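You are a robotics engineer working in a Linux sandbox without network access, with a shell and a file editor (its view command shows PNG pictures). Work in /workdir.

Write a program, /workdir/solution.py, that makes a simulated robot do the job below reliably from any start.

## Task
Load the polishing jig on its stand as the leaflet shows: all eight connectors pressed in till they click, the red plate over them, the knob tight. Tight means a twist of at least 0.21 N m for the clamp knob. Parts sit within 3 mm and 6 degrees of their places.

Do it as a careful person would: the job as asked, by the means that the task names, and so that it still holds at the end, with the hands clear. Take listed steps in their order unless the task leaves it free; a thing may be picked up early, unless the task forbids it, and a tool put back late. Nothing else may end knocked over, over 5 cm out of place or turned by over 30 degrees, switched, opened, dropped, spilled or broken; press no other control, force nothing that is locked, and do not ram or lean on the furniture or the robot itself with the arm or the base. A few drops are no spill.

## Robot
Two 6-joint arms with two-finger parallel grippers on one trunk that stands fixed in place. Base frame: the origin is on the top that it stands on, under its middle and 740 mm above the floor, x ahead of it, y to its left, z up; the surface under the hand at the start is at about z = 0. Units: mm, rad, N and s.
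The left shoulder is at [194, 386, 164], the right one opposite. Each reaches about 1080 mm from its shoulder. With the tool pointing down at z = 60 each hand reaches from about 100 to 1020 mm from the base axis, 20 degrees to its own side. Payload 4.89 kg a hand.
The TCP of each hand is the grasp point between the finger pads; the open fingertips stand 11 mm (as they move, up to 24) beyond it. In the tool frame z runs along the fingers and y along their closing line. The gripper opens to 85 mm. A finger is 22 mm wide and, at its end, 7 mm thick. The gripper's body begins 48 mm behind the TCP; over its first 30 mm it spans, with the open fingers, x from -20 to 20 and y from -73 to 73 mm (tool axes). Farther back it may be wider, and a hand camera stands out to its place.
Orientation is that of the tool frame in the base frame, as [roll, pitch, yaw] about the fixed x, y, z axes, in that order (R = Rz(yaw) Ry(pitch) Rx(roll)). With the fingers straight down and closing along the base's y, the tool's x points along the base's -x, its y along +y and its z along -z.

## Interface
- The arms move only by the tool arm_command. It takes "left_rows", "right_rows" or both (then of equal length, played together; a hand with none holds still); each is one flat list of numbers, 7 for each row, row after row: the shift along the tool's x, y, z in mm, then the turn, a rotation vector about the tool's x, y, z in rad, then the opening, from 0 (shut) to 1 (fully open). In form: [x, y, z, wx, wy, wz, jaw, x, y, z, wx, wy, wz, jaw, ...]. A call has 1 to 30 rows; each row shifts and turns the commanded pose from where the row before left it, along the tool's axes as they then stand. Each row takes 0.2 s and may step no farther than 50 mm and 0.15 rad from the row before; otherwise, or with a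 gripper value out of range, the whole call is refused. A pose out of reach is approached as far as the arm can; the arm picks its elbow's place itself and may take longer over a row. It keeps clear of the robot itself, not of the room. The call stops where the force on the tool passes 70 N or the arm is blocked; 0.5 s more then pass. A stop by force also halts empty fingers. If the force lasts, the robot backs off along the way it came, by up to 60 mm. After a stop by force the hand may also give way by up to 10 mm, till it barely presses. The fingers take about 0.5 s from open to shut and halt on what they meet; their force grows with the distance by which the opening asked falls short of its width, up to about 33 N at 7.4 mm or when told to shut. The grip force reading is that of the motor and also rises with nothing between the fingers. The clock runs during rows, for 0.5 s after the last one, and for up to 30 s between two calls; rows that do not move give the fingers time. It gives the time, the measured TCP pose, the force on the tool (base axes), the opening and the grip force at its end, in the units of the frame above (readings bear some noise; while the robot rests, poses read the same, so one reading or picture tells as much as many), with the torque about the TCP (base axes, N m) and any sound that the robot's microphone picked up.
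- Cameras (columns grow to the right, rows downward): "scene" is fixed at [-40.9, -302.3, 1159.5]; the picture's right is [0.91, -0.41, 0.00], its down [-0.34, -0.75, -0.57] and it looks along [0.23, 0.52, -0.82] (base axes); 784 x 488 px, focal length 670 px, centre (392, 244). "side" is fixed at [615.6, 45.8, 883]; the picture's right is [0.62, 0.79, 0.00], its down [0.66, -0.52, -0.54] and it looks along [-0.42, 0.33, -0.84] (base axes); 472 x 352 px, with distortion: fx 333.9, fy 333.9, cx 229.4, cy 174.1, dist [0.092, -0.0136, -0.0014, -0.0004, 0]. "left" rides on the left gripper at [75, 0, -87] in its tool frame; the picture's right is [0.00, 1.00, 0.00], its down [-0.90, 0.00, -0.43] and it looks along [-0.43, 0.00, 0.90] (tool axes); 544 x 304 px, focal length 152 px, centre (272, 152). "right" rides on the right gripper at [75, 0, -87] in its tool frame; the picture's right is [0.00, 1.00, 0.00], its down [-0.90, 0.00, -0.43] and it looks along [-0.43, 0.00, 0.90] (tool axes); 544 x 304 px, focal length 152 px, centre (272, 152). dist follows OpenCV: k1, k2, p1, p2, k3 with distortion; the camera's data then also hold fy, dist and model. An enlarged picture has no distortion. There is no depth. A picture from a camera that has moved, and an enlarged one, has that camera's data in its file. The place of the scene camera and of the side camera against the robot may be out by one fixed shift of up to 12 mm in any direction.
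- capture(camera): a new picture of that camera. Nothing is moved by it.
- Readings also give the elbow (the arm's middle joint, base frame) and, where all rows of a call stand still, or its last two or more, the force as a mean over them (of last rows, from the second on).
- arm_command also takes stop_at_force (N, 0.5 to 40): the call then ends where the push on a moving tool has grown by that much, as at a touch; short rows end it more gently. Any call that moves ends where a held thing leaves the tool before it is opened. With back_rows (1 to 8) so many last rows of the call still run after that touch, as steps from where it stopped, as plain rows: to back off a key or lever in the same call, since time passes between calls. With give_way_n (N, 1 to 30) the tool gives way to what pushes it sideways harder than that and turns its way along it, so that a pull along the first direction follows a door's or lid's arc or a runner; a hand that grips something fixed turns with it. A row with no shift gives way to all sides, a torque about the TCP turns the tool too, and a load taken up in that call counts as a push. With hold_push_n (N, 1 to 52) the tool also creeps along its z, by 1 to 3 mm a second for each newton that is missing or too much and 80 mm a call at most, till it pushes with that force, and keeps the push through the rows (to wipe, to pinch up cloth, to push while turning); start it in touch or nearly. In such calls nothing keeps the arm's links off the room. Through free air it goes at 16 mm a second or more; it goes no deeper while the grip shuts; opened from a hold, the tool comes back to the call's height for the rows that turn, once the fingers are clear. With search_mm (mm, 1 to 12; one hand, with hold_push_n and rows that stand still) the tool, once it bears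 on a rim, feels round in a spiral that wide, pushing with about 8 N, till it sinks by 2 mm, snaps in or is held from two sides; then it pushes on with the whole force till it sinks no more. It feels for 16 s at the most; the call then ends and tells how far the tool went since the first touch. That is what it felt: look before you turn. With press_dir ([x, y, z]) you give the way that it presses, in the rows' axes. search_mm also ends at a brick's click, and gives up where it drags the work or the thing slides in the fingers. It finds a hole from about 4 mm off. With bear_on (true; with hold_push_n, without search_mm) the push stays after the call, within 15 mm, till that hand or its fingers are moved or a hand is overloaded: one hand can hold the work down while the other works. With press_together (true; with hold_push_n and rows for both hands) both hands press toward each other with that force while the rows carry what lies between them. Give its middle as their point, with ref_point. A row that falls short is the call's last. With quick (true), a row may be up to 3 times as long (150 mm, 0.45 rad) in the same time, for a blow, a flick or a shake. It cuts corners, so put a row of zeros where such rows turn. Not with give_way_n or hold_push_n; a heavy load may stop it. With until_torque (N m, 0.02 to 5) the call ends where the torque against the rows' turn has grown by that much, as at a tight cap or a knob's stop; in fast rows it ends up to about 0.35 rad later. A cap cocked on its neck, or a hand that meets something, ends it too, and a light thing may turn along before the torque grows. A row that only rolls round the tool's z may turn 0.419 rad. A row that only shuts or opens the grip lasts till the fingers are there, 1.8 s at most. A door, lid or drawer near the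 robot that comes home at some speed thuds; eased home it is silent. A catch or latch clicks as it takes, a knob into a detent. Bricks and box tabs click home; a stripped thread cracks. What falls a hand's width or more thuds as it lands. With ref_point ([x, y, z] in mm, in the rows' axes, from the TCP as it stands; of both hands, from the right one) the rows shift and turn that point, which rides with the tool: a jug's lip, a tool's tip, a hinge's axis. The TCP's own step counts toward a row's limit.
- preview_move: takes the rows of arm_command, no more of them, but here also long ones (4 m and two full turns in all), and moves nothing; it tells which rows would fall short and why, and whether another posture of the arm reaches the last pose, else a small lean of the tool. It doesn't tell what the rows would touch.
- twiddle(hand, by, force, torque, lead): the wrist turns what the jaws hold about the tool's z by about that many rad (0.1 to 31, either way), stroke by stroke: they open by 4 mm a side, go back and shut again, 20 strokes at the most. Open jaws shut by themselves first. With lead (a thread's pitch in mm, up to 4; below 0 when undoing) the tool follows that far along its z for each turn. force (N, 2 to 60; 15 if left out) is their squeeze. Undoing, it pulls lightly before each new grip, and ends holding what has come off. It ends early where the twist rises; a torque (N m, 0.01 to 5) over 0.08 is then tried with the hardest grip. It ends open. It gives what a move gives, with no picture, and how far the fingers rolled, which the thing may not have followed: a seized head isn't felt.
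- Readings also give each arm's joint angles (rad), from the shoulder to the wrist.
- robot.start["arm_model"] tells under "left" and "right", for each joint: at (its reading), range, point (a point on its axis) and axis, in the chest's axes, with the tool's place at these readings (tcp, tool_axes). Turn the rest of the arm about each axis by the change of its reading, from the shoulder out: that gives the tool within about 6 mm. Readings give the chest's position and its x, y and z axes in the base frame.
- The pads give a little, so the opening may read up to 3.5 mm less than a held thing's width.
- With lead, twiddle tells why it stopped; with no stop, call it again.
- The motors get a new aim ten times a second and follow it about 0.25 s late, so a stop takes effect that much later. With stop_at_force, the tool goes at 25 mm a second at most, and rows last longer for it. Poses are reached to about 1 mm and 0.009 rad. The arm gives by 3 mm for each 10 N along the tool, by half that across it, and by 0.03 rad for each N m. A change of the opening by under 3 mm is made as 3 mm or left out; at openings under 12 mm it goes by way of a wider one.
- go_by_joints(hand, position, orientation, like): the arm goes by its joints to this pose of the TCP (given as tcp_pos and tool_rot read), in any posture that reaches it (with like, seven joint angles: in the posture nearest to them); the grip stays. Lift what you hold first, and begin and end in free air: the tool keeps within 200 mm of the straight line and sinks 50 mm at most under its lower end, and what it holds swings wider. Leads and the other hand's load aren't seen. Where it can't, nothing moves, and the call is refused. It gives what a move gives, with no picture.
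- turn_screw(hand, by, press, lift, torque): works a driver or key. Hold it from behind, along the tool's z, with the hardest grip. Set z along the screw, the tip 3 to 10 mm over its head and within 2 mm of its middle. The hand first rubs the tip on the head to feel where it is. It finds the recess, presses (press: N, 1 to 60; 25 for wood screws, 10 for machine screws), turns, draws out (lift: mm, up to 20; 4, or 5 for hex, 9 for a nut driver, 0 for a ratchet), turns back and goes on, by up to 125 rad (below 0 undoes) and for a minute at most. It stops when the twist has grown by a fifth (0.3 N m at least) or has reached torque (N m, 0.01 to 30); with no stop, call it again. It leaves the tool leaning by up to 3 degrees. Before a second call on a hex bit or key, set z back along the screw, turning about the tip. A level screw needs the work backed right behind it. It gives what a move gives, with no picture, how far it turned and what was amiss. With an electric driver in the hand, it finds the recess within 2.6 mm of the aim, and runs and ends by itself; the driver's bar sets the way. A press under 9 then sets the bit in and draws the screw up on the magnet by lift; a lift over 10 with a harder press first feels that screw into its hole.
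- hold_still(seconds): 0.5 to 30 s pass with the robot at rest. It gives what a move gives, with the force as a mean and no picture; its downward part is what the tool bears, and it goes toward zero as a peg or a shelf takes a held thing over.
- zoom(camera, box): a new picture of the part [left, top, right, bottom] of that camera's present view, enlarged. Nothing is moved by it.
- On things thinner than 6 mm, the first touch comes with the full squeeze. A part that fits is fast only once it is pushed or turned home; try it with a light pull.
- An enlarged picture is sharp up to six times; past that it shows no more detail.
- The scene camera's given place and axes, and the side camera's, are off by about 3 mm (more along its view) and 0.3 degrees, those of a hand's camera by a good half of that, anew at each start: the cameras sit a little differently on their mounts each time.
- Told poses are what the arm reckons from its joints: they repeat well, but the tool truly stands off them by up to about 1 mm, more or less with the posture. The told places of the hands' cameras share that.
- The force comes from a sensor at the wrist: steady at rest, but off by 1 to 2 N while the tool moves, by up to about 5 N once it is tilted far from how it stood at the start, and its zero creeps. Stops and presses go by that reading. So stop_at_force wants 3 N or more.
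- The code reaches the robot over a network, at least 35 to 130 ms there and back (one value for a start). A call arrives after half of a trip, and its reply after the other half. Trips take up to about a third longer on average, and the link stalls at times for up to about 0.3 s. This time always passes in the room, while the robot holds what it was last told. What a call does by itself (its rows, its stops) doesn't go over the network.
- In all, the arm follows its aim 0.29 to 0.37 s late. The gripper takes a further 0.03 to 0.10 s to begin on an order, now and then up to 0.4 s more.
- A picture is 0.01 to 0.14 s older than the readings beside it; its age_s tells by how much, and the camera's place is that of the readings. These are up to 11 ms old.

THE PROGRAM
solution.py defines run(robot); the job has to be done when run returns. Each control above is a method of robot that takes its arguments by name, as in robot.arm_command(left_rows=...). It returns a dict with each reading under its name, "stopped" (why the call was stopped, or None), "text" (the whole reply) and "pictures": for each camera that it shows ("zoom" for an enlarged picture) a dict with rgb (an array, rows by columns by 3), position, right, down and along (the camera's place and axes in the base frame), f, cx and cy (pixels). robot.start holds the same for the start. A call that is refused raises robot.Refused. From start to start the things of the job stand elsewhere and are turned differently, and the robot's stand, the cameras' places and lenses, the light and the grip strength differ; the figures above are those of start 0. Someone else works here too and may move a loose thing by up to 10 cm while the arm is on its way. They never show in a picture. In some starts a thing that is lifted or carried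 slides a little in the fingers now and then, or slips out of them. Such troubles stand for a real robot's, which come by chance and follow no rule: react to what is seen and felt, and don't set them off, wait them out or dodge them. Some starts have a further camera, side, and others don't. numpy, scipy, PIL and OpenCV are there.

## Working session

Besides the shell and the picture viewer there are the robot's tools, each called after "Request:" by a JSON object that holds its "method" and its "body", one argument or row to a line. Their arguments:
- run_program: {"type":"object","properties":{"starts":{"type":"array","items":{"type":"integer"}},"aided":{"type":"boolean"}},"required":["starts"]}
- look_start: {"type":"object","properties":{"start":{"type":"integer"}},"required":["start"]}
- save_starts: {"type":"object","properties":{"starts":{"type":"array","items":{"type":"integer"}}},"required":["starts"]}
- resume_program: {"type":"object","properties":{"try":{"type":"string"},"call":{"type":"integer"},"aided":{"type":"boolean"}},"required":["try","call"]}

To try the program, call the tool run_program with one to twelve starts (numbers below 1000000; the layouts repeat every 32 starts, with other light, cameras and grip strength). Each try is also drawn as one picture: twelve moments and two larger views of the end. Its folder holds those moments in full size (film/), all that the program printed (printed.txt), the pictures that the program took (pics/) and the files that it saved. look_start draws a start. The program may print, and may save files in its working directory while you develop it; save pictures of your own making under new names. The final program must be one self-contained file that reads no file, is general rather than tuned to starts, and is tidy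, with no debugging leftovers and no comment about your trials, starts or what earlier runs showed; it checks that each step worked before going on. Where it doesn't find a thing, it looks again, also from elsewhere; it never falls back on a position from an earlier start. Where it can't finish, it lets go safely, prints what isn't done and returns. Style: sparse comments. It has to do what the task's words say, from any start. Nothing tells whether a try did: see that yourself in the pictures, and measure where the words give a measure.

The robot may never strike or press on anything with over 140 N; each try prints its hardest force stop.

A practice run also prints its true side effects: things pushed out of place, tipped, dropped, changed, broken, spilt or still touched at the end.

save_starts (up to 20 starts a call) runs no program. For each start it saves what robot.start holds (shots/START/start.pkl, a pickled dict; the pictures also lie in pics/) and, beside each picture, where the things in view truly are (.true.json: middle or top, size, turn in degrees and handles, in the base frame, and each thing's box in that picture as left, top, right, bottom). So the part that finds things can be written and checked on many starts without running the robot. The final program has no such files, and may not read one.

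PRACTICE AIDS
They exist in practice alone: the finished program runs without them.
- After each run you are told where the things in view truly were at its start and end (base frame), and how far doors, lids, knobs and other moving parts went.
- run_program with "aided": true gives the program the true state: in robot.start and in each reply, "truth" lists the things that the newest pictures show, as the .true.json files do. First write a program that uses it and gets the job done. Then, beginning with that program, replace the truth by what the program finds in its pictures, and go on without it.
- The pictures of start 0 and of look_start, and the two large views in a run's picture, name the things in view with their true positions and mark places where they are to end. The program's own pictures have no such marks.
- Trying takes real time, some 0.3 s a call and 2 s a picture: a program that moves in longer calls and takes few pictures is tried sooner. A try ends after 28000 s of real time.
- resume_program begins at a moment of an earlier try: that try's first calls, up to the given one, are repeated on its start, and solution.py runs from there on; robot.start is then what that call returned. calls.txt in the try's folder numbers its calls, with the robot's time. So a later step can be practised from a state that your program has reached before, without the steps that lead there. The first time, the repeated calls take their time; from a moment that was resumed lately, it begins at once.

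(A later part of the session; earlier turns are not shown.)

```bash
cd /workdir && cat src/30_find.py src/40_hand.py
```

```text
# ---------------------------------------------------------------- spotting parts from afar

def ramp(x, low, high):
    return np.clip((x - low) / (high - low), 0, 1)


def colour_maps(rgb):
    """How much each pixel looks like each material, with the mat as the reference for the light."""
    image = cv2.GaussianBlur(rgb.astype(np.float32), (0, 0), 0.6) + 4
    r, g, b = cv2.split(image)
    green = (g > 1.15 * r) & (g < 2.2 * r) & (g > 0.95 * b) & (g > 70)
    usual = np.median(image[green], 0) if green.mean() > 0.01 else COLOURS[MAT]
    small = cv2.resize(np.dstack([image, np.ones_like(g)]) * green[..., None], None,
                       fx=1 / 8, fy=1 / 8, interpolation=cv2.INTER_AREA)
    small = cv2.GaussianBlur(small, (0, 0), 7)
    local = (small[..., :3] + 0.02 * usual) / (small[..., 3:] + 0.02)
    image = image / cv2.resize(local, g.shape[::-1]) * COLOURS[MAT]
    r, g, b = np.moveaxis(np.log(image), 2, 0)
    light = image.mean(2) / COLOURS[MAT].mean()
    red = ramp(r - g, 0.25, 0.6)
    blue = ramp(b - g, 0.15, 0.4) * ramp(b - r, 0.4, 0.7)
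    mat = ramp(g - r, 0.1, 0.22) * ramp(g - b, -0.03, 0.06) * ramp(light, 0.4, 0.55)
    grey = np.clip(1 - red - blue - mat, 0, 1)
    maps = dict(mat=mat, red=red, blue=blue, grey=grey, dark=grey * ramp(-light, -1.0, -0.7),
                pale=grey * ramp(light, 0.7, 1.0), shade=np.log(light))
    return {name: m.astype(np.float32) for name, m in maps.items()}


def circle(radius, n=16, phase=0.0):
    angles = np.arange(n) * 2 * PI / n + phase
    return radius * np.c_[np.cos(angles), np.sin(angles)]


def patch(sx, sy, n=7):
    x, y = np.meshgrid(np.linspace(-sx / 2, sx / 2, n), np.linspace(-sy / 2, sy / 2, n))
    return np.c_[x.ravel(), y.ravel()]


def border(sx, sy, n=9):
    points = patch(sx, sy, n)
    return points[(np.abs(points) > [sx / 2 - 0.01, sy / 2 - 0.01]).any(1)]


@dataclass
class Part:
    """clues: (map, height, points that should have it, points that shouldn't, worst, best)."""
    name: str
    shape: Shape
    radius: float
    period: float
    yaws: int
    clues: list


NOWHERE = np.zeros((0, 2))
AROUND_PORTS = np.vstack([p + border(11, 10, 3) for p in np.array(PORTS)])
PARTS = {part.name: part for part in [
    Part("stand", STAND, 108, PI, 24, [
        ("dark", 15, patch(160, 110), NOWHERE, 0.4, 0.95),
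        ("dark", 12, border(164, 114), border(192, 144), 0.2, 0.9),
        ("mat", 10, border(204, 156), NOWHERE, 0.0, 0.7)]),
    Part("jig", jig_with(()), 80, PI, 24, [
        ("grey", 8, patch(108, 92), NOWHERE, 0.5, 0.9),
        ("mat", 8, border(132, 116), border(110, 94), 0.1, 0.9),
        ("shade", 14, np.vstack([circle(42, 8, PI / 8), circle(22, 8)]), AROUND_PORTS, 0.03, 0.4)]),
    Part("holder", holder_with(EIGHT), 80, PI, 24, [
        ("pale", 15, np.vstack([patch(120, 8), border(122, 78)]), NOWHERE, 0.2, 0.7),
        ("blue", 36, np.array(SOCKETS), NOWHERE, 0.05, 0.6),
        ("mat", 10, border(150, 106), border(122, 78), 0.1, 0.8)]),
    Part("plate", PLATE, 52, PI / 4, 1, [
        ("red", 4, np.vstack([circle(15), circle(30), circle(46)]), circle(58), 0.4, 0.9),
        ("mat", 2, circle(64), NOWHERE, 0.0, 0.7)]),
    Part("knob", KNOB, 16, 2 * PI, 1, [
        ("dark", 14, np.vstack([circle(5, 6), circle(11)]), NOWHERE, 0.5, 0.95),
        ("shade", 12, circle(23), circle(9), 0.2, 0.8),
        ("mat", 12, circle(26), NOWHERE, 0.1, 0.8)])]}
CELL = 2.5


def plan_grid(low, high, cell):
    xs, ys = (np.arange(a, b, cell) for a, b in zip(low, high))
    return np.stack(np.meshgrid(xs, ys), -1)


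def flatten(view, image, grid, z):
    """An image of the view, laid on the level plane at height z; also where the view covers it."""
    pixels = view.project(np.dstack([grid, np.full(grid.shape[:2], z)]))
    return view.sample(pixels, image), view.shows(pixels)


def stencil(plus, minus, yaw):
    half = int(norm(np.vstack([plus, minus]), axis=1).max() / CELL) + 1
    kernel = np.zeros((2 * half + 1,) * 2, np.float32)
    for points, sign in ((plus, 1), (minus, -1)):
        i, j = (np.rint(points @ turn([0, 0, yaw])[:2, :2].T / CELL).astype(int) + half).T
        np.add.at(kernel, (j, i), sign / max(1, len(points)))
    return kernel


def spot(view, part, low, high, most=3):
    """The likeliest places (score, pose) of a part on the bench between two corners."""
    grid = plan_grid(np.array(low) - part.radius, np.array(high) + part.radius, CELL)
    layers = []
    for name, z, *rest in part.clues:
        layer, covered = flatten(view, view.maps[name], grid, z)
        layers.append((layer * covered, *rest))
    yaws = np.arange(part.yaws) * part.period / part.yaws
    scores = np.ones((len(yaws), *grid.shape[:2]), np.float32)
    for score, yaw in zip(scores, yaws):
        for layer, plus, minus, worst, best in layers:
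            value = cv2.filter2D(layer, -1, stencil(plus, minus, yaw), borderType=cv2.BORDER_CONSTANT)
            score *= ramp(value, worst, best) + 0.1 * ramp(value, best, 2 * best - worst)
    top = scores.max(0) * ((grid >= low) & (grid <= high)).all(2)
    found = []
    while len(found) < most and top.max() > 0.03:
        j, i = np.unravel_index(top.argmax(), top.shape)
        found.append((float(top[j, i]), upright(*grid[j, i], 0, yaws[scores[:, j, i].argmax()])))
        top[norm(grid - grid[j, i], axis=2) < max(40, part.radius)] = 0
    return found


# ---------------------------------------------------------------- the gripper

FULL_OPENING = 85.0
CAMERA_MOUNT = pose([75, 0, -87.4], turn([0, -np.arcsin(0.4303), 0]) @ turn([0, 0, PI / 2]))
# The gripper's solids are outlines in the tool's y and z, drawn out along its x.
SIDEWAYS = pose([0, 0, 0], np.array([[0, 0, 1], [1, 0, 0], [0, 1, 0]]))


def fingertips(opening):
    """How far the fingertips stand beyond the TCP."""
    return np.sqrt(57.15 ** 2 - (opening / 2 - 4.9) ** 2) - 32.6


def slab(outline, low, high, colour=UNKNOWN):
    ring = cv2.convexHull(np.array(outline, np.float32))[:, 0].astype(float)
    return (*(np.c_[ring, np.full(len(ring), z)] for z in (low, high)), colour)


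@lru_cache
def gripper(opening):
    y, z = opening / 2, fingertips(opening)
    knuckle = (62 + opening / 15, -61 - opening / 4)
    finger = [([(y, z), (y + 7, z), (y + 7, z - 37), (y, z - 37)], 11),
              ([(y + 7, z - 6), (y + 13, z - 6), (y + 13, z - 37), (y + 7, z - 37)], 7.5),
              ([(y + 1, z - 37), (y + 13, z - 37), (y + 27, z - 43), (y + 31, z - 52), (y + 1, z - 52)], 14),
              ([(y + 30, z - 47), (y + 20, z - 52), (30, -90), knuckle, (knuckle[0], -92)], 14),
              ([(y + 2, z - 39), (y + 14, z - 39), (20, -80), (7, -80)], 18)]
    palm = slab([(-20, -46), (20, -46), (41, -72), (38, -90), (-38, -90), (-41, -72)], -20, 20)
    return Shape(palm, box(80, 200, -40, 40, UNKNOWN, (0, -185)), box(56, 55, 40, 100, UNKNOWN, (0, -102)),
                 *[slab(np.multiply(outline, [side, 1]), -half, half)
                   for outline, half in finger for side in (1, -1)])


def pad_faces(opening):
    """The finger pads as the camera sees them, with the closing line as the shape's z."""
    tip, inner = fingertips(opening), opening / 2
    arc = 5 * np.array([[1, 0], [0.87, 0.5], [0.5, 0.87], [0, 1]]) + [6, tip - 5]
    outline = [*arc, *arc * [-1, 1], (11, tip - 37), (-11, tip - 37)]
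    return Shape(*[slab(outline, z, z + 6.5, DARK) for z in (inner, -inner - 6.5)],
                 *[box(22, 30, z, z + 24, UNKNOWN, (0, tip - 21)) for z in (inner + 6.5, -inner - 30.5)])


def clearance(tool, opening, things):
    """The least gap between the gripper and the things or the bench."""
    body, frame = gripper(opening), tool @ SIDEWAYS
    corners = apply(frame, body.corners)
    least = corners[:, 2].min()
    for shape, T in things:
        if gap(T, tool) < 220:
            points = shape.skeleton[shape.skeleton @ T[2, :3] + T[2, 3] > corners[:, 2].min() - 5]
            if len(points):
                least = min(least, body.distance(apply(inv(frame) @ T, points)),
                            shape.distance(apply(inv(T), corners[corners[:, 2] < 95])))
    return least


# ---------------------------------------------------------------- one arm

WRIST_OFFSET, WRIST_LINK, TOOL_LENGTH, STRETCHED = 134.0, 100.0, 242.0, 817.0
GIVE = np.array([0.15, 0.15, 0.33])
HIGH = 320.0


class Hand:
    def __init__(self, robot, name):
        self.robot, self.name = robot, name
        model = robot.start["arm_model"][name]
        self.shoulder = np.array(model["point"][0]) + robot.start["chest position"]
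        self.outward = np.sign(self.shoulder[1])
        self.lens = robot.start["pictures"][name]
        self.mount, self.calibrated, self.camera_errors = CAMERA_MOUNT, False, []
        self.sounds = []
        self.read(robot.start)
        self.aim, self.jaw, self.parked = self.tcp, FULL_OPENING, False

    def read(self, reply):
        rotation = Rotation.from_euler("xyz", reply[self.name + "_tool_rot"]).as_matrix()
        self.tcp = pose(reply[self.name + "_tcp_pos"], rotation)
        self.force = np.array(reply.get(self.name + "_mean force", reply[self.name + "_force"]))
        self.torque = np.array(reply[self.name + "_ft_torque"])
        self.opening = reply[self.name + "_opening"]
        self.sounds += [str(reply["heard"])] if reply.get("heard") else []
        return reply

    # Reach

    def bearing(self, point):
        x, y = point[:2] - self.shoulder[:2]
        return wrap(np.arctan2(y, x) - self.outward * PI / 4) + self.outward * PI / 4

    def posture(self, T):
        """The wrist's distance and direction from the base, the arm's span and the last joint's angle."""
        wrist = T[:3, 3] - TOOL_LENGTH * T[:3, 2]
        radius = max(norm(wrist[:2] - self.shoulder[:2]), WRIST_OFFSET)
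        out = np.sqrt(radius ** 2 - WRIST_OFFSET ** 2)
        azimuth = self.bearing(wrist) + self.outward * np.arcsin(WRIST_OFFSET / radius)
        ahead = np.array([np.cos(azimuth), np.sin(azimuth), 0])
        link = T[:3, 2] @ ahead * np.array([0, 0, 1]) - T[2, 2] * ahead
        link /= norm(link)
        span = np.hypot(out - WRIST_LINK * link @ ahead, wrist[2] - self.shoulder[2] - WRIST_LINK * link[2])
        return out, azimuth, span, np.arctan2(link @ T[:3, 1], -link @ T[:3, 0])

    def strain(self, T):
        """How awkward a pose is for this arm; infinite where it is surely out of reach."""
        out, _, span, roll = self.posture(T)
        if out < 110 or span > STRETCHED - 6 or abs(roll) > 2.9:
            return np.inf
        cramped = 190 + 15 * np.cos(roll) + max(0, 75 - T[2, 3]) - out
        return (max(0, cramped) / 70) ** 2 + (max(0, span - 770) / 100) ** 2 + 0.01 * abs(roll)

    def route(self, A, B, keep_out=240.0, height=0.0):
        """Level waypoints from A to B that go round the base and keep the last joint in its range."""
        (yaw_a, lean_a), (yaw_b, lean_b) = angles_of(A), angles_of(B)
        (_, azimuth_a, _, roll_a), (_, azimuth_b, _, roll_b) = self.posture(A), self.posture(B)
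        twist = azimuth_b - azimuth_a - roll_b + roll_a
        twist += wrap(yaw_b - yaw_a - twist)
        a, b = A[:2, 3] - self.shoulder[:2], B[:2, 3] - self.shoulder[:2]
        first, sweep = self.bearing(A[:3, 3]), self.bearing(B[:3, 3]) - self.bearing(A[:3, 3])
        z = max(A[2, 3], B[2, 3], height)
        count = int(min(20, 1 + max(norm(a - b) / 60, abs(twist) / 0.4, abs(sweep) / 0.25)))
        path = [shifted(A, z=z - A[2, 3])]
        for t in np.arange(1, count) / count:
            point = a + t * (b - a)
            bearing = first + t * sweep if abs(sweep) > 2 else first + wrap(np.arctan2(*point[::-1]) - first)
            away = np.array([np.cos(bearing), np.sin(bearing)])
            T = downward(*self.shoulder[:2] + norm(point) * away, z,
                         yaw_a + bearing - first + t * (twist - sweep), lean_a + t * (lean_b - lean_a))
            radius = (T[:2, 3] - TOOL_LENGTH * T[:2, 2] - self.shoulder[:2]) @ away
            path.append(shifted(T, *away * (np.clip(radius, keep_out, 940 - z / 2) - radius)))
        return path + [shifted(B, z=z - B[2, 3]), B]

    def way_to(self, B, then=()):
        """A route that the arm can follow to B and on through the further poses, or None."""
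        for keep_out, height in ((240, 0), (320, 0), (280, HIGH)):
            path = self.route(self.aim, B, keep_out, height)
            rows = np.ravel(self.rows([*path, *then], 1e4, 1.5)).tolist()
            text = self.robot.preview_move(**{self.name + "_rows": rows})["text"]
            if "short" not in text:
                return path
            if "no clear posture" in text:
                break
        return None

    def can_work(self, tool, part):
        """Whether the arm gets down to a pose from the travel height, with some play."""
        inward = self.shoulder[:2] - tool[:2, 3]
        play = 4 * inward / norm(inward)
        then = [shifted(tool, z=30), shifted(tool, *play, -5), shifted(tool, *-play)]
        return self.way_to(hover(tool, part), then) is not None

    # Moves

    def rows(self, path, step, swing):
        rows, last = [], self.aim
        for T in path:
            change, first = step_between(last, T), last
            n = int(max(norm(change[:3]) / step, norm(change[3:]) / swing)) + 1
            for i in range(1, n + 1):
                following = nudged(first, change * i / n)
                rows.append([*step_between(np.eye(4), inv(last) @ following), self.jaw / FULL_OPENING])
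                last = following
        return rows

    def play(self, path, step=40.0, swing=0.14, **options):
        """Commands the poses in turn, whatever the tool meets; False if the call was stopped."""
        rows = self.rows(path, step, swing)
        for i in range(0, len(rows), 30):
            flat = np.ravel(rows[i:i + 30]).tolist()
            if self.read(self.robot.arm_command(**{self.name + "_rows": flat}, **options))["stopped"]:
                self.aim = self.tcp
                return False
        self.aim = path[-1]
        return True

    def move(self, *path, **options):
        """Goes through the poses in free air; False if it didn't arrive."""
        self.parked = False
        self.play(path, **options)
        miss = step_between(path[-1], self.tcp)
        arrived = norm(miss[:3]) < 2.5 and norm(miss[3:]) < 0.03
        self.aim = nudged(path[-1], 0.4 * miss) if arrived else self.tcp
        return arrived

    def go(self, B):
        for _ in range(3):
            path = self.way_to(B)
            if path and self.move(*path):
                return
        raise Failed(f"the {self.name} arm can't get to its place")

    def rise(self, height, step=25.0):
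        self.move(shifted(self.aim, z=max(0, height - self.aim[2, 3])), step=step)

    def park(self):
        if not self.parked:
            bearing = self.outward * 2.3
            x, y = self.shoulder[:2] + 300 * np.array([np.cos(bearing), np.sin(bearing)])
            self.go(downward(x, y, HIGH, bearing + PI))
            self.parked = True

    def grip(self, opening):
        self.jaw = float(opening)
        self.play([self.aim])

    def rest(self):
        self.read(self.robot.hold_still(seconds=0.5))

    def press(self, goal, force, lead=4.0):
        """Lowers the tool to goal, pushing with up to that force; gives the height that is left."""
        give = self.tcp[:3, :3] * GIVE @ self.tcp[:3, :3].T
        zero, stalls = self.force, 0
        for _ in range(60):
            left, push = self.tcp[2, 3] - goal[2, 3], max(0, self.force[2] - zero[2])
            if stalls == 2 or left < -5:
                break
            more = min(force, push + lead / give[2, 2]) - push
            self.play([shifted(goal, *-push * give[:2, 2], left - (push + more) * give[2, 2])], step=2)
            stuck = self.tcp[2, 3] - goal[2, 3] > left - 0.3 and self.force[2] - zero[2] > 0.7 * force
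            stalls = stalls + 1 if stuck else 0
        self.play([shifted(goal, z=self.tcp[2, 3] - goal[2, 3])], step=3)
        return self.tcp[2, 3] - goal[2, 3]

    # Pictures

    def look(self, points=None):
        """A picture from the hand, enlarged to the given points if any."""
        self.rest()
        if points is None:
            picture = self.robot.capture(camera=self.name)["pictures"][self.name]
        else:
            whole = View(self.lens, self.tcp @ self.mount)
            pixels = np.clip(whole.project(points), 0, whole.size)
            share = (np.ptp(pixels, axis=0) + 8) / whole.size
            half = whole.size / 2 * np.clip(share.max(), 1 / 6, 1)
            middle = np.clip((pixels.min(0) + pixels.max(0)) / 2, half, whole.size - half)
            crop = [int(round(v)) for v in (*(middle - half), *(middle + half))]
            picture = self.robot.zoom(camera=self.name, box=crop)["pictures"]["zoom"]
        # The camera's told pose is steadier than the tool's, but off it by a fixed amount.
        told = told_frame(picture)
        self.camera_errors.append(step_between(told, self.tcp @ CAMERA_MOUNT))
        self.tcp = nudged(told, np.median(self.camera_errors, 0)) @ inv(CAMERA_MOUNT)
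        return View(picture, self.tcp @ self.mount, [(gripper(round(self.opening)), self.tcp @ SIDEWAYS)])

    def calibrate(self):
        """Finds how the camera sits on the hand from where it sees the open fingers."""
        self.grip(FULL_OPENING)
        view = self.look(apply(self.tcp, [[11, 54, 18], [11, -54, -20], [-11, 0, 0]]))
        view.blind = []
        pads, T = pad_faces(self.opening), self.tcp @ pose([0, 0, 0], turn([PI / 2, 0, 0]))
        loose = (3, 3, 3, 0, 0, 0)
        tries = [fit([view], pads, shifted(T, z=z), (), 6, 0, loose) for z in (-4, -2, 0, 2, 4)]
        best = fit([view], pads, max(tries, key=lambda f: f.score).T, (), 0, 0, loose)
        self.calibrated = best.score > 0.85
        if self.calibrated:
            self.mount = pose(-apply(inv(self.tcp), best.T[:3, 3])) @ self.mount
```

```bash
cd /workdir && cat src/50_plan.py src/60_bench.py
```

```text
# ---------------------------------------------------------------- choosing how to hold a part

TRAVEL = 106.0
LEANS = np.array([0, 0.1, -0.1, 0.2, -0.2, 0.3, -0.3, 0.4, -0.4, 0.5, -0.5, 0.65, -0.65])


@dataclass
class Grip:
    """A part is pinched at a height on its axis, that deep in the pads, with the pads above lowest."""
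    shape: Shape
    width: int
    slack: int
    height: float
    depth: float
    lowest: float
    turns: int
    symmetry: int

    def tool(self, i, lean):
        height = max(self.height, self.lowest + self.depth * np.cos(lean) + 11 * abs(np.sin(lean)))
        pinch = downward(0, 0, height, i * 2 * PI / self.turns, lean)
        return pinch @ pose([0, 0, self.depth - fingertips(self.width)])


GRIPS = dict(jig=Grip(jig_with(()), 18, 10, 27, 7, 11, 24, 2),
             connector=Grip(CONNECTOR, 9, 5, 23, 6, 12.5, 4, 2),
             plate=Grip(PLATE, 28, 10, 16, 8, 7.5, 24, 8),
             knob=Grip(KNOB, 30, 10, 14, 8.5, 4, 24, 24))


def hover(tool, part):
    return shifted(tool, z=TRAVEL - part[2, 3])


class Site:
    """A pose of a part among other things, and what each way to hold it there costs each hand."""

    def __init__(self, bench, grip, T, things, key=None):
        self.grip, self.T, self.key = grip, T, key
        self.cost = {hand: np.full((grip.turns, len(LEANS)), np.inf) for hand in bench.hands}
        for i, n in np.ndindex(grip.turns, len(LEANS)):
            tool = self.tool(i, n)
            strains = [hand.strain(tool) + hand.strain(hover(tool, T)) / 2 for hand in bench.hands]
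            if min(strains) == np.inf:
                continue
            room = min(clearance(tool, grip.width, things),
                       clearance(tool, grip.width + grip.slack, [*things, (grip.shape, T)]))
            if room > 0.5:
                common = abs(LEANS[n]) / 2 + 0.08 * max(0, 3 - room) + bench.crowding(tool)
                for hand, strain in zip(bench.hands, strains):
                    self.cost[hand][i, n] = common + strain

    def tool(self, i, n):
        return self.T @ self.grip.tool(i, LEANS[n])

    def least(self):
        return min(cost.min() for cost in self.cost.values())


@dataclass
class Plan:
    """grasp is the tool's pose on the part, spin the part's turn from its target's pose."""
    hand: Hand
    source: Site
    target: Site
    grasp: np.ndarray
    spin: np.ndarray


def cheapest(hand, sources, targets):
    """(cost, source, its turn, target, its turn, lean) of the best way from a source to a target."""
    best = (np.inf,)
    for a, b in product(sources, targets):
        i, j = np.indices((a.grip.turns,) * 2)
        alike = (i - j) * a.grip.symmetry % a.grip.turns == 0
        costs = np.where(alike[..., None], a.cost[hand][:, None] + b.cost[hand], np.inf)
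        if costs.min() < best[0]:
            i, j, n = np.unravel_index(costs.argmin(), costs.shape)
            best = (costs.min(), a, i, b, j, n)
    return best


# ---------------------------------------------------------------- what is known of the bench

BENCH_LOW, BENCH_HIGH, BENCH_CELL = (-80, -640), (640, 960), 5
BENCH = plan_grid(BENCH_LOW, BENCH_HIGH, BENCH_CELL)
BULK = np.array([[75, 0, -100, 35], [0, 0, -70, 65], [0, 0, -160, 50], [0, 0, -242, 65]])
FLAT = (3, 3, 1, 0, 0, 0.3)


class Bench:
    def __init__(self, robot):
        self.robot = robot
        self.hands = [Hand(robot, "left"), Hand(robot, "right")]
        self.active = None
        self.where = {}
        self.sockets, self.ports = EIGHT, ()
        self.bare = np.zeros(BENCH.shape[:2], bool)
        self.room = np.zeros(BENCH.shape[:2])

    def shape(self, name):
        if name == "jig":
            return jig_with(self.ports)
        return holder_with(self.sockets) if name == "holder" else PARTS[name].shape

    def things(self, *but):
        return [(self.shape(name), T) for name, T in self.where.items() if name not in but]

    def use(self, hand):
        for other in self.hands:
            if other is not hand:
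                other.park()
        self.active = hand

    def note_bare(self, view):
        layer, covered = flatten(view, view.maps["mat"], BENCH, 0)
        self.bare |= covered & (layer > 0.6)
        self.map_room()
        return view

    def map_room(self):
        free = self.bare.copy()
        for name, T in self.where.items():
            free |= norm(BENCH - T[:2, 3], axis=2) < PARTS[name].radius + 10
        free = cv2.medianBlur(free.astype(np.uint8), 5)
        self.room = BENCH_CELL * (distance_transform_edt(free) - distance_transform_edt(1 - free))

    def room_at(self, points):
        """How far the points lie inside the ground on which nothing unknown stands."""
        i, j = np.rint((points[..., :2] - BENCH_LOW) / BENCH_CELL).astype(int).T
        return self.room[np.clip(j, 0, len(self.room) - 1), np.clip(i, 0, self.room.shape[1] - 1)]

    def crowding(self, tool):
        """How deep the hand's bulk reaches in over unknown things, such as the leaflets."""
        points = apply(tool, BULK[:, :3])
        feared = np.minimum(300, 3 * (BULK[:, 3] - self.room_at(points)))
        return max(0, (feared - points[:, 2]).max()) / 800

    def scene(self):
        return self.note_bare(View(self.robot.capture(camera="scene")["pictures"]["scene"]))

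    def overlook(self, T):
        """Brings a hand high over a place, its camera facing it; None if neither can."""
        options = []
        for hand, swing, beyond in product(self.hands, (0, 1.2, -1.2), (40, -40, 120)):
            reach = gap(T, pose(hand.shoulder))
            radius, bearing = np.clip(reach + beyond, 290, 760), hand.bearing(T[:3, 3])
            x, y = hand.shoulder[:2] + radius * np.array([np.cos(bearing), np.sin(bearing)])
            tool = downward(x, y, HIGH - 20, bearing + PI + swing)
            cost = gap(tool @ CAMERA_MOUNT, T) + reach / 5 + 100 * (hand is not self.active)
            options.append((cost, hand, tool))
        for _, hand, tool in sorted(options, key=lambda option: option[0])[:12]:
            self.use(hand)
            if path := hand.way_to(tool):
                if hand.move(*path):
                    if not hand.calibrated:
                        hand.calibrate()
                    return hand
        return None

    def outlooks(self):
        """Ever more wide pictures: from the fixed camera, then from the hands."""
        yield self.scene()
        for y in (400, 0, -350, 750):
            if hand := self.overlook(upright(280, y, 0)):
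                hand.grip(FULL_OPENING)
                yield self.note_bare(hand.look())
        self.use(None)
        yield self.scene()

    def match(self, view, name, T, reach=5.0, swing=0.1):
        loose = FLAT if name != "knob" else (3, 3, 0, 0, 0, 0)
        found = fit([view], self.shape(name), T, self.things(name), reach, swing * (name != "knob"), loose)
        found.score *= min(1, found.count / 40)
        note('  match', name, getattr(view, 'n', ''), found)  # dbg
        return found

    def close_look(self, hand, name, T):
        corners = apply(T, self.shape(name).corners)
        return hand.look(np.vstack([corners + [6, 6, 0], corners - [6, 6, 0]]))

    def inspect(self, name, guess):
        """Looks for a part from above a guess at its place."""
        part, hand = PARTS[name], self.overlook(guess)
        if hand is None:
            return None
        wide = self.note_bare(hand.look())
        for _, T in spot(wide, part, guess[:2, 3] - 70, guess[:2, 3] + 70, 2):
            if self.taken(name, T):
                continue
            view = self.close_look(hand, name, T)
            T = next((T for _, T in spot(view, part, T[:2, 3] - 15, T[:2, 3] + 15, 1)), T)
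            yaws = (0, -PI / 12, PI / 12) if name == "plate" else (0,)
            found = max((self.match(view, name, T @ upright(0, 0, 0, yaw), 6, 0.14) for yaw in yaws),
                        key=lambda f: f.score)
            if found.score > 0.55:
                return found.T
        return None

    def taken(self, name, T):
        return any(gap(T, other) < min(PARTS[key].radius, 55) for key, other in self.where.items() if key != name)

    def find(self, name):
        known = self.where.pop(name, None)
        T = None if known is None else self.inspect(name, known)
        for view in self.outlooks() if T is None else ():
            guesses = [g for score, g in spot(view, PARTS[name], (-20, -520), (560, 900), 6)
                       if score > 0.15 and not self.taken(name, g)]
            T = next((T for g in guesses[:3] if (T := self.inspect(name, g)) is not None), None)
            if T is not None:
                break
        if T is None:
            raise Failed(f"the {name} can't be found")
        if known is not None and abs(wrap(yaw_of(T) - yaw_of(known))) > PI / 2:
            T = T @ upright(0, 0, 0, PI)
        self.where[name] = T
        self.map_room()
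        note('FOUND', name, T)  # dbg

    def confirm(self, hand, name):
        """Measures a part anew from where the hand is; False if it isn't where it was."""
        found = self.match(self.close_look(hand, name, self.where[name]), name, self.where[name], 4, 0.05)
        if found.score > 0.65:
            self.where[name] = found.T
        return found.score > 0.65

    def plan(self, sources, targets):
        """The cheapest way from a source to a target that the arm confirms it can go, or None."""
        confirmed = set()
        for _ in range(150):
            ways = [(cheapest(hand, sources, targets), hand) for hand in self.hands]
            way, hand = min(ways, key=lambda w: w[0][0] + 0.25 * (w[1] is not self.active))
            if way[0] == np.inf:
                return None
            _, a, i, b, j, n = way
            self.use(hand)
            for site, k in ((b, j), (a, i)):
                if (hand, site, k, n) not in confirmed and not hand.can_work(site.tool(k, n), site.T):
                    site.cost[hand][k, n] = np.inf
                    note('  out of reach', hand.name, site.key, k, LEANS[n], np.array(hand.posture(site.tool(k, n))))  # dbg
                    break
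                confirmed.add((hand, site, k, n))
            else:
                note('PLAN', hand.name, a.key, i, '->', b.key, j, 'lean', LEANS[n], 'cost', a.cost[hand][i, n], b.cost[hand][j, n])  # dbg
                spin = upright(0, 0, 0, (j - i) * 2 * PI / a.grip.turns)
                return Plan(hand, a, b, a.grip.tool(i, LEANS[n]), spin)
        return None
```

```bash
cd /workdir && cat src/70_job.py exp1.py build.sh tools/dbg.py tools/lib.py
```

```text
# ---------------------------------------------------------------- the job

FEELERS = np.vstack([[0, 0], circle(0.9, 6), circle(1.8, 10, 0.3)])
TIGHT = 0.3


class Job(Bench):
    def pick(self, plan, T):
        """Takes the part at T up to the travel height; gives its pose in the hand, or None."""
        hand, grip = plan.hand, plan.source.grip
        tool = T @ plan.grasp
        hand.grip(grip.width + grip.slack + 2)
        hand.move(hover(tool, T))
        if hand.move(shifted(tool, z=4), step=5, stop_at_force=8) and hand.move(tool):
            hand.grip(0)
            hand.rest()
            held = inv(hand.tcp) @ T
            held[1, 3] = 0
            note('  gripped', hand.opening, held)  # dbg
            if abs(hand.opening - grip.width + 0.5) < 2:
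                hand.aim = hand.tcp
                hand.move(shifted(hand.aim, z=12), step=4)
                hand.move(hover(tool, T), step=20)
                return held
        self.let_go(hand, grip, hover(tool, T))
        return None

    def let_go(self, hand, grip, above):
        hand.grip(grip.width + grip.slack)
        hand.move(shifted(hand.aim, z=25), step=8)
        hand.rise(above[2, 3])

    def in_hand(self, hand, name, held):
        """The held part's pose in the hand as the camera shows it now."""
        shape = GRIPS[name].shape
        corners = apply(hand.aim @ held, shape.corners)
        view = hand.look(np.vstack([corners + 6, corners - 6]))
        loose = (2, 2, 1, 0.05, 0.05, 0.1 * (name != "knob"))
        found = fit([view], shape, hand.tcp @ held, self.things(), 3, 0.05 * (name in ("jig", "plate")), loose)
        note('  in hand', name, view.n, step_between(held, inv(hand.tcp) @ found.T) * [1, 1, 1, 57.3, 57.3, 57.3], found.score, found.count)  # dbg
        return inv(hand.tcp) @ found.T if found.score > 0.6 and name in ("jig", "plate") else held

    def feel_in(self, hand, goal, entry, force):
        """Lowers a held part into its seat, trying round about where it stands on the rim."""
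        hand.move(shifted(goal, z=entry + 6), step=5, stop_at_force=6)
        for x, y in FEELERS:
            hand.move(shifted(goal, x, y, entry + 2.5), step=3)
            left = hand.press(shifted(goal, x, y), force)
            note('  pressed', x, y, 'left', left, hand.sounds)  # dbg
            if left < entry - 3:
                return shifted(goal, x, y)
        return None

    def carry(self, name, seat, base):
        """Brings a part over its seat, a pose in the frame of base; gives the hand and its goal."""
        grip = GRIPS[name]
        for _ in range(4):
            self.find(name)
            source = Site(self, grip, self.where[name], self.things(name))
            target = Site(self, grip, self.where[base] @ seat, self.things(name))
            plan = self.plan([source], [target])
            if plan is None:
                raise Failed(f"neither arm can bring the {name} to its place")
            hand = plan.hand
            self.prepare(hand, target.T)
            hand.go(hover(target.T @ plan.spin @ plan.grasp, target.T))
            self.confirm(hand, base)
            hand.go(hover(source.T @ plan.grasp, source.T))
            if not self.confirm(hand, name):
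                continue
            held = self.pick(plan, self.where[name])
            if held is None:
                continue
            del self.where[name]
            self.in_hand(hand, name, held)  # dbg
            place = self.where[base] @ seat @ plan.spin
            hand.go(hover(place @ inv(held), place))
            return hand, place, self.in_hand(hand, name, held)
        raise Failed(f"the {name} can't be picked up")

    def prepare(self, hand, near):
        if not hand.calibrated:
            self.overlook(near)

    def set_down(self, name, seat, base, entry):
        hand, place, held = self.carry(name, seat, base)
        goal = self.feel_in(hand, place @ inv(held), entry, 9)
        if goal is None:
            raise Failed(f"the {name} doesn't go into its place")
        self.let_go(hand, GRIPS[name], hover(goal, place))
        self.where[name] = place
        if not self.confirm(hand, name):
            raise Failed(f"the {name} isn't in its place")

    def load_connector(self):
        grip, holder, jig = GRIPS["connector"], self.where["holder"], self.where["jig"]
        sources = [Site(self, grip, holder @ pose([*SOCKETS[k], SOCKET_FLOOR]),
                        [*self.things("holder"), (holder_with(without(self.sockets, k)), holder)], k)
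                   for k in self.sockets]
        targets = [Site(self, grip, jig @ pose([*PORTS[k], PORT_FLOOR]), self.things(), k)
                   for k in EIGHT if k not in self.ports]
        targets.sort(key=lambda site: -site.least())
        plan = next((plan for target in targets if (plan := self.plan(sources, [target]))), None)
        if plan is None:
            raise Failed("neither arm can bring a connector to a free port")
        hand, socket, port = plan.hand, plan.source.key, plan.target.key
        self.prepare(hand, holder)
        hand.go(hover(plan.source.T @ plan.grasp, plan.source.T))
        if not self.confirm(hand, "holder"):
            return self.find("holder")
        held = self.pick(plan, self.where["holder"] @ pose([*SOCKETS[socket], SOCKET_FLOOR]))
        if held is None:
            return self.find("holder")
        self.sockets = without(self.sockets, socket)
        self.in_hand(hand, "connector", held)  # dbg
        seat = pose([*PORTS[port], PORT_FLOOR]) @ plan.spin
        hand.go(hover(jig @ seat @ inv(held), jig @ seat))
        self.confirm(hand, "jig")
        self.in_hand(hand, "connector", held)  # dbg
        place = self.where["jig"] @ seat
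        hand.sounds = []
        goal = self.feel_in(hand, place @ inv(held), PORT_TOP - PORT_FLOOR, 12)
        if goal is None:
            raise Failed("a connector doesn't go into its port")
        for force in (25, 42):
            if not hand.sounds:
                left = hand.press(goal, force)
                note('  pressed', force, left, hand.sounds)  # dbg
        self.let_go(hand, grip, hover(goal, place))
        self.ports = tuple(sorted({*self.ports, port}))

    def screw_knob(self):
        hand, place, held = self.carry("knob", pose([0, 0, STUD_TOP - 5.5]), "jig")
        goal = self.feel_in(hand, place @ inv(held), 5.5, 5)
        if goal is None:
            raise Failed("the knob doesn't go onto the stud")
        explore_knob(self, hand, place, held)  # dbg

    def work(self):
        for hand in self.hands:
            hand.rise(HIGH)
        self.use(None)
        self.find("stand")
        self.set_down("jig", pose([0, 0, STAND_FLOOR]), "stand", STAND_TOP - STAND_FLOOR)
        self.find("holder")
        for _ in range(14):
            if len(self.ports) < 8:
                self.load_connector()
        self.set_down("plate", pose([0, 0, POST_TOP]), "jig", STUD_TOP - POST_TOP)
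        self.screw_knob()


def without(keys, key):
    return tuple(k for k in keys if k != key)


def run(robot):
    job = Job(robot)
    try:
        job.work()
    except Failed as reason:
        print("Not done:", reason)


def explore_knob(job, hand, place, held):
    axis = place[:3, 3]; start = hand.aim
    def at(a, dz): return shifted(pose(axis) @ upright(0, 0, 0, -a) @ pose(-axis) @ start, z=dz)
    total, a, half = 0, 0, .9
    hand.rest(); zero = hand.torque.copy()
    for n in range(30):
        dz = lambda t: -min(PITCH * t / 2 / PI + .5, 8.5)
        steps = np.linspace(0, half - a, 14)[1:]
        ok = hand.play([at(a + s, dz(total + s)) for s in steps], swing=.2, until_torque=.1)
        turned = -wrap(angles_of(hand.tcp)[0] - angles_of(start)[0]) - a
        total += turned; a += turned
        note('STROKE', n, total, hand.torque - zero, hand.force)
        if not ok and total > 10: break
        hand.grip(39); hand.move(*[at(s, dz(total)) for s in np.linspace(a, -half, 7)[1:]], swing=.15); a = -half; hand.grip(0)
    hand.rest()
    hand.grip(39); hand.move(*[at(s, dz(total)) for s in np.linspace(a, -half, 7)[1:]], swing=.15); a = -half; hand.rest(); zero = hand.torque.copy(); hand.grip(0)
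    for n in range(40):
        a += .04; hand.play([at(a, dz(total))] * 3)
        note('CREEP', a + half, -wrap(angles_of(hand.tcp)[0] - angles_of(start)[0]) + half, hand.torque - zero, hand.force, hand.sounds)
    hand.grip(39); hand.rise(250); hand.look(apply(job.where['jig'], jig_with(EIGHT).corners))
#!/bin/bash
# build.sh [final]
cd /workdir
if [ "$1" = final ]; then cat src/*.py | grep -v '# dbg$' > solution.py; else cat src/*.py tools/dbg.py $1 > solution.py; fi
python3 -m py_compile solution.py


import pickle as _pk, time as _time
np.set_printoptions(suppress=True, linewidth=200, precision=2)
SHOTS = []
_T0 = _time.time()
def _fmt(x):
    if isinstance(x, Fit): return f"{_fmt(x.T)} sc {x.score:.2f} n {x.count}"
    if isinstance(x, np.ndarray) and x.shape == (4, 4): return f"[{x[0,3]:.1f} {x[1,3]:.1f} {x[2,3]:.1f} y{np.degrees(yaw_of(x)):.1f} t{np.degrees(tilt_of(x)):.1f}]"
    if isinstance(x, np.ndarray) and x.ndim == 1: return '[' + ' '.join(f'{v:.2f}' if abs(v) < 10 else f'{v:.1f}' for v in x) + ']'
    return round(float(x), 2) if isinstance(x, (float, np.floating)) else x
def note(*a):
    with open('log.txt', 'a') as f: print(*map(_fmt, a), file=f)
_look = Hand.look
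def _look2(self, *a, **k):
    v = _look(self, *a, **k)
    d = dict(rgb=v.rgb, f=v.f, cx=v.centre[0], cy=v.centre[1], frame=v.frame, tcp=self.tcp, w=self.opening, hand=self.name, t=self.time, mount=self.mount)
    with open('shots.pkl', 'ab') as f: _pk.dump(d, f)
    SHOTS.append(1); v.n = len(SHOTS) - 1
    return v
Hand.look = _look2
_read = Hand.read
def _read2(self, r):
    _read(self, r); self.time = r['time']
    extra = {k[:40]: (v[:150].replace('stopped in ', '').replace('the force on the tool changed by as much as was asked; the commanded pose now lies', 'FORCE')[:110] if isinstance(v, str) else v) for k, v in r.items() if not k.startswith(('left_', 'right_', 'chest', 'stopped in', 'left j', 'right j')) and k not in ('text', 'time', 'pictures', 'truth', 'arm_model') and v}
    note('!' if extra else '.', r['time'], self.name[0], self.tcp[:3, 3], 'f', self.force, 'tq', self.torque, 'w', self.opening, extra or '')
    return r
Hand.read = _read2
_cal = Hand.calibrate
def _cal2(self):
    _cal(self); note('CAL', self.name, self.calibrated, self.mount[:3, 3] - CAMERA_MOUNT[:3, 3])
Hand.calibrate = _cal2
_run = run
def run(robot):
    try: _run(robot)
    finally: note('REAL', _time.time() - _T0)
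import sys,pickle,glob,json,time,os; sys.path.insert(0,'/workdir/tools')
for _f in sorted(glob.glob('/workdir/src/*.py')): exec(compile(open(_f).read(),_f,'exec'))
from geo import tile
np.set_printoptions(suppress=True,linewidth=200,precision=2)
NAMES={'eight-port jig':'jig','hold-down plate':'plate','clamp knob':'knob','connector holder':'holder'}
def truth(s):
    T={};con=set();leaf=set()
    for f in glob.glob(f'/workdir/shots/{s}/pics/*.true.json'):
        for t in json.load(open(f))['things']:
            if t['name'] in NAMES: T[NAMES[t['name']]]=(*t['centre'][:2],t['yaw'])
            if t['name']=='unpolished connector': con.add((*t['centre'][:2],t['yaw']))
    if 'holder' not in T and len(con)==8: T['holder']=tuple(np.mean(list(con),0))
    return T
def draw(v,shape,T,others=(),sc=1,im=None):
    e=Edges(v,shape,T,others,.8); im=cv2.resize(v.rgb,None,fx=sc,fy=sc) if im is None else im
    if not len(e.points): return im
    o,c=e.peaks()
    for p,k,oo in zip(e.pixels,c,o): cv2.circle(im,tuple(np.round((p*sc-.5)*8).astype(int)),6,(255,255,0) if k and abs(oo)<1.2 else (255,0,255),-1,cv2.LINE_AA,3)
    return im
def shots(run):
    out=[]
    with open(glob.glob(f'/workdir/runs/{run}*')[0]+'/shots.pkl','rb') as f:
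        while True:
            try: out.append(pickle.load(f))
            except EOFError: return out
def sview(c): return View(c,c['frame'])
def note(*a): pass
```

```bash
cd /workdir && ls runs && tail -60 runs/013_start1/calls.txt | cut -c1-140 && grep -v '^\. ' runs/013_start1/log.txt | tail -45 | cut -c1-200
```

```text
003_start16
004_start3
005_start3
006_start3
007_start3
008_start3
009_start1
010_start1
011_start1
012_start1
013_start1
591 651.6 s hold_still
592 651.7 s zoom
593 651.9 s preview_move
594 654.3 s arm_command
595 655.4 s hold_still
596 655.5 s zoom
597 655.6 s preview_move
598 658.4 s arm_command
599 659.5 s hold_still
600 659.6 s capture
601 660.7 s hold_still
602 660.8 s zoom
603 661.9 s hold_still
604 662.0 s zoom
605 663.7 s preview_move
606 663.8 s preview_move
607 663.9 s preview_move
608 666.7 s arm_command
609 667.8 s hold_still
610 667.9 s zoom
611 668.1 s preview_move
612 670.5 s arm_command
613 671.6 s hold_still
614 671.7 s zoom
615 671.8 s preview_move
616 674.6 s arm_command
617 675.7 s hold_still
618 675.8 s capture
619 676.9 s hold_still
620 677.2 s zoom
621 678.3 s hold_still
622 678.4 s zoom
623 681.0 s preview_move
624 681.1 s preview_move
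625 681.2 s preview_move
626 684.0 s arm_command
627 685.0 s hold_still
628 685.1 s zoom
629 685.4 s preview_move
630 687.7 s arm_command
631 688.8 s hold_still
632 688.9 s zoom
633 689.1 s preview_move
634 691.8 s arm_command
635 692.9 s hold_still
636 693.0 s capture
637 694.1 s hold_still
638 694.2 s zoom
639 695.4 s hold_still
640 695.5 s zoom
641 698.0 s preview_move
642 698.1 s preview_move
643 698.2 s preview_move
644 701.0 s arm_command
645 702.1 s hold_still
646 702.2 s zoom
647 702.4 s preview_move
648 704.8 s arm_command
649 705.9 s hold_still
650 706.0 s zoom
PLAN right 0 0 -> 3 0 lean -0.2 cost 0.17 0.23
  match holder 40 [274.5 -296.8 0.5 y82.1 t0.0] sc 0.95 n 170
  gripped 7.9 [5.4 0.0 40.8 y-0.0 t11.8]
  in hand connector 41 [-2.65 -0.15 0.61 0.07 -1.48 -0.12] 0.72 64
  match jig 42 [300.4 -79.7 23.0 y90.2 t0.0] sc 0.99 n 560
  in hand connector 43 [-0.25 0.04 -0.01 -0.09 0.68 0.03] 0.62 64
  pressed 0.0 0.0 left 3.25 []
! 523.7 r [272.1 -104.6 71.2] f [-2.50 -2.80 10.8] tq [-0.09 0.02 0.02] w 7.9 {'heard': 'snap'}
  pressed 25 -0.85 ['snap']
  match plate 45 [443.2 -191.3 1.0 y-6.6 t0.0] sc 1.00 n 236
  match plate 45 [443.2 -191.3 1.0 y-6.6 t0.0] sc 1.00 n 236
  match plate 45 [443.1 -191.3 0.8 y15.9 t0.0] sc 0.62 n 232
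FOUND plate [443.2 -191.3 1.0 y-6.6 t0.0]
PLAN right None 14 -> None 8 lean 0.0 cost 0.0 0.0
  match jig 46 [300.4 -79.6 22.9 y90.2 t0.0] sc 0.98 n 443
  match plate 47 [443.8 -191.4 0.5 y-6.6 t0.0] sc 0.97 n 232
  gripped 26.8 [0.3 0.0 32.1 y-149.9 t0.2]
  in hand plate 48 [0.22 0.08 0.08 -0.19 0.20 -0.22] 0.99 171
  in hand plate 49 [0.27 0.07 0.03 -0.22 0.16 -0.27] 0.97 167
  pressed 0.0 0.0 left 0.93 ['snap']
  match plate 50 [300.4 -79.5 55.9 y1.8 t0.0] sc 0.98 n 166
  match knob 52 [293.4 -188.7 0.0 y0.0 t0.0] sc 0.77 n 44
FOUND knob [293.4 -188.7 0.0 y0.0 t0.0]
PLAN right None 17 -> None 8 lean 0.0 cost 0.01 0.0
  match jig 53 [299.9 -79.7 23.0 y90.4 t0.0] sc 0.96 n 243
  match knob 54 [294.0 -189.1 0.0 y0.0 t0.0] sc 0.52 n 82
  match knob 56 [345.8 -153.2 0.0 y0.0 t0.0] sc 0.00 n 8
  match knob 57 [293.5 -188.7 0.0 y0.0 t0.0] sc 0.84 n 44
FOUND knob [293.5 -188.7 0.0 y0.0 t0.0]
PLAN right None 17 -> None 8 lean 0.0 cost 0.01 0.0
  match jig 58 [300.2 -79.8 23.0 y90.4 t0.0] sc 0.97 n 243
  match knob 59 [294.1 -189.3 0.0 y0.0 t0.0] sc 0.54 n 82
  match knob 61 [345.3 -152.6 0.0 y0.0 t0.0] sc 0.00 n 5
  match knob 62 [293.5 -188.3 0.0 y0.0 t0.0] sc 0.86 n 42
FOUND knob [293.5 -188.3 0.0 y0.0 t0.0]
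PLAN right None 17 -> None 8 lean 0.0 cost 0.01 0.0
  match jig 63 [300.1 -79.8 23.0 y90.4 t0.0] sc 0.96 n 242
  match knob 64 [293.9 -189.1 0.0 y0.0 t0.0] sc 0.54 n 82
  match knob 66 [345.3 -152.8 0.0 y0.0 t0.0] sc 0.00 n 6
  match knob 67 [293.5 -188.6 0.0 y0.0 t0.0] sc 0.84 n 44
FOUND knob [293.5 -188.6 0.0 y0.0 t0.0]
PLAN right None 17 -> None 8 lean 0.0 cost 0.01 0.0
  match jig 68 [300.2 -79.9 23.0 y90.4 t0.0] sc 0.97 n 244
  match knob 69 [293.8 -189.3 0.0 y0.0 t0.0] sc 0.52 n 84
REAL 735.23
```

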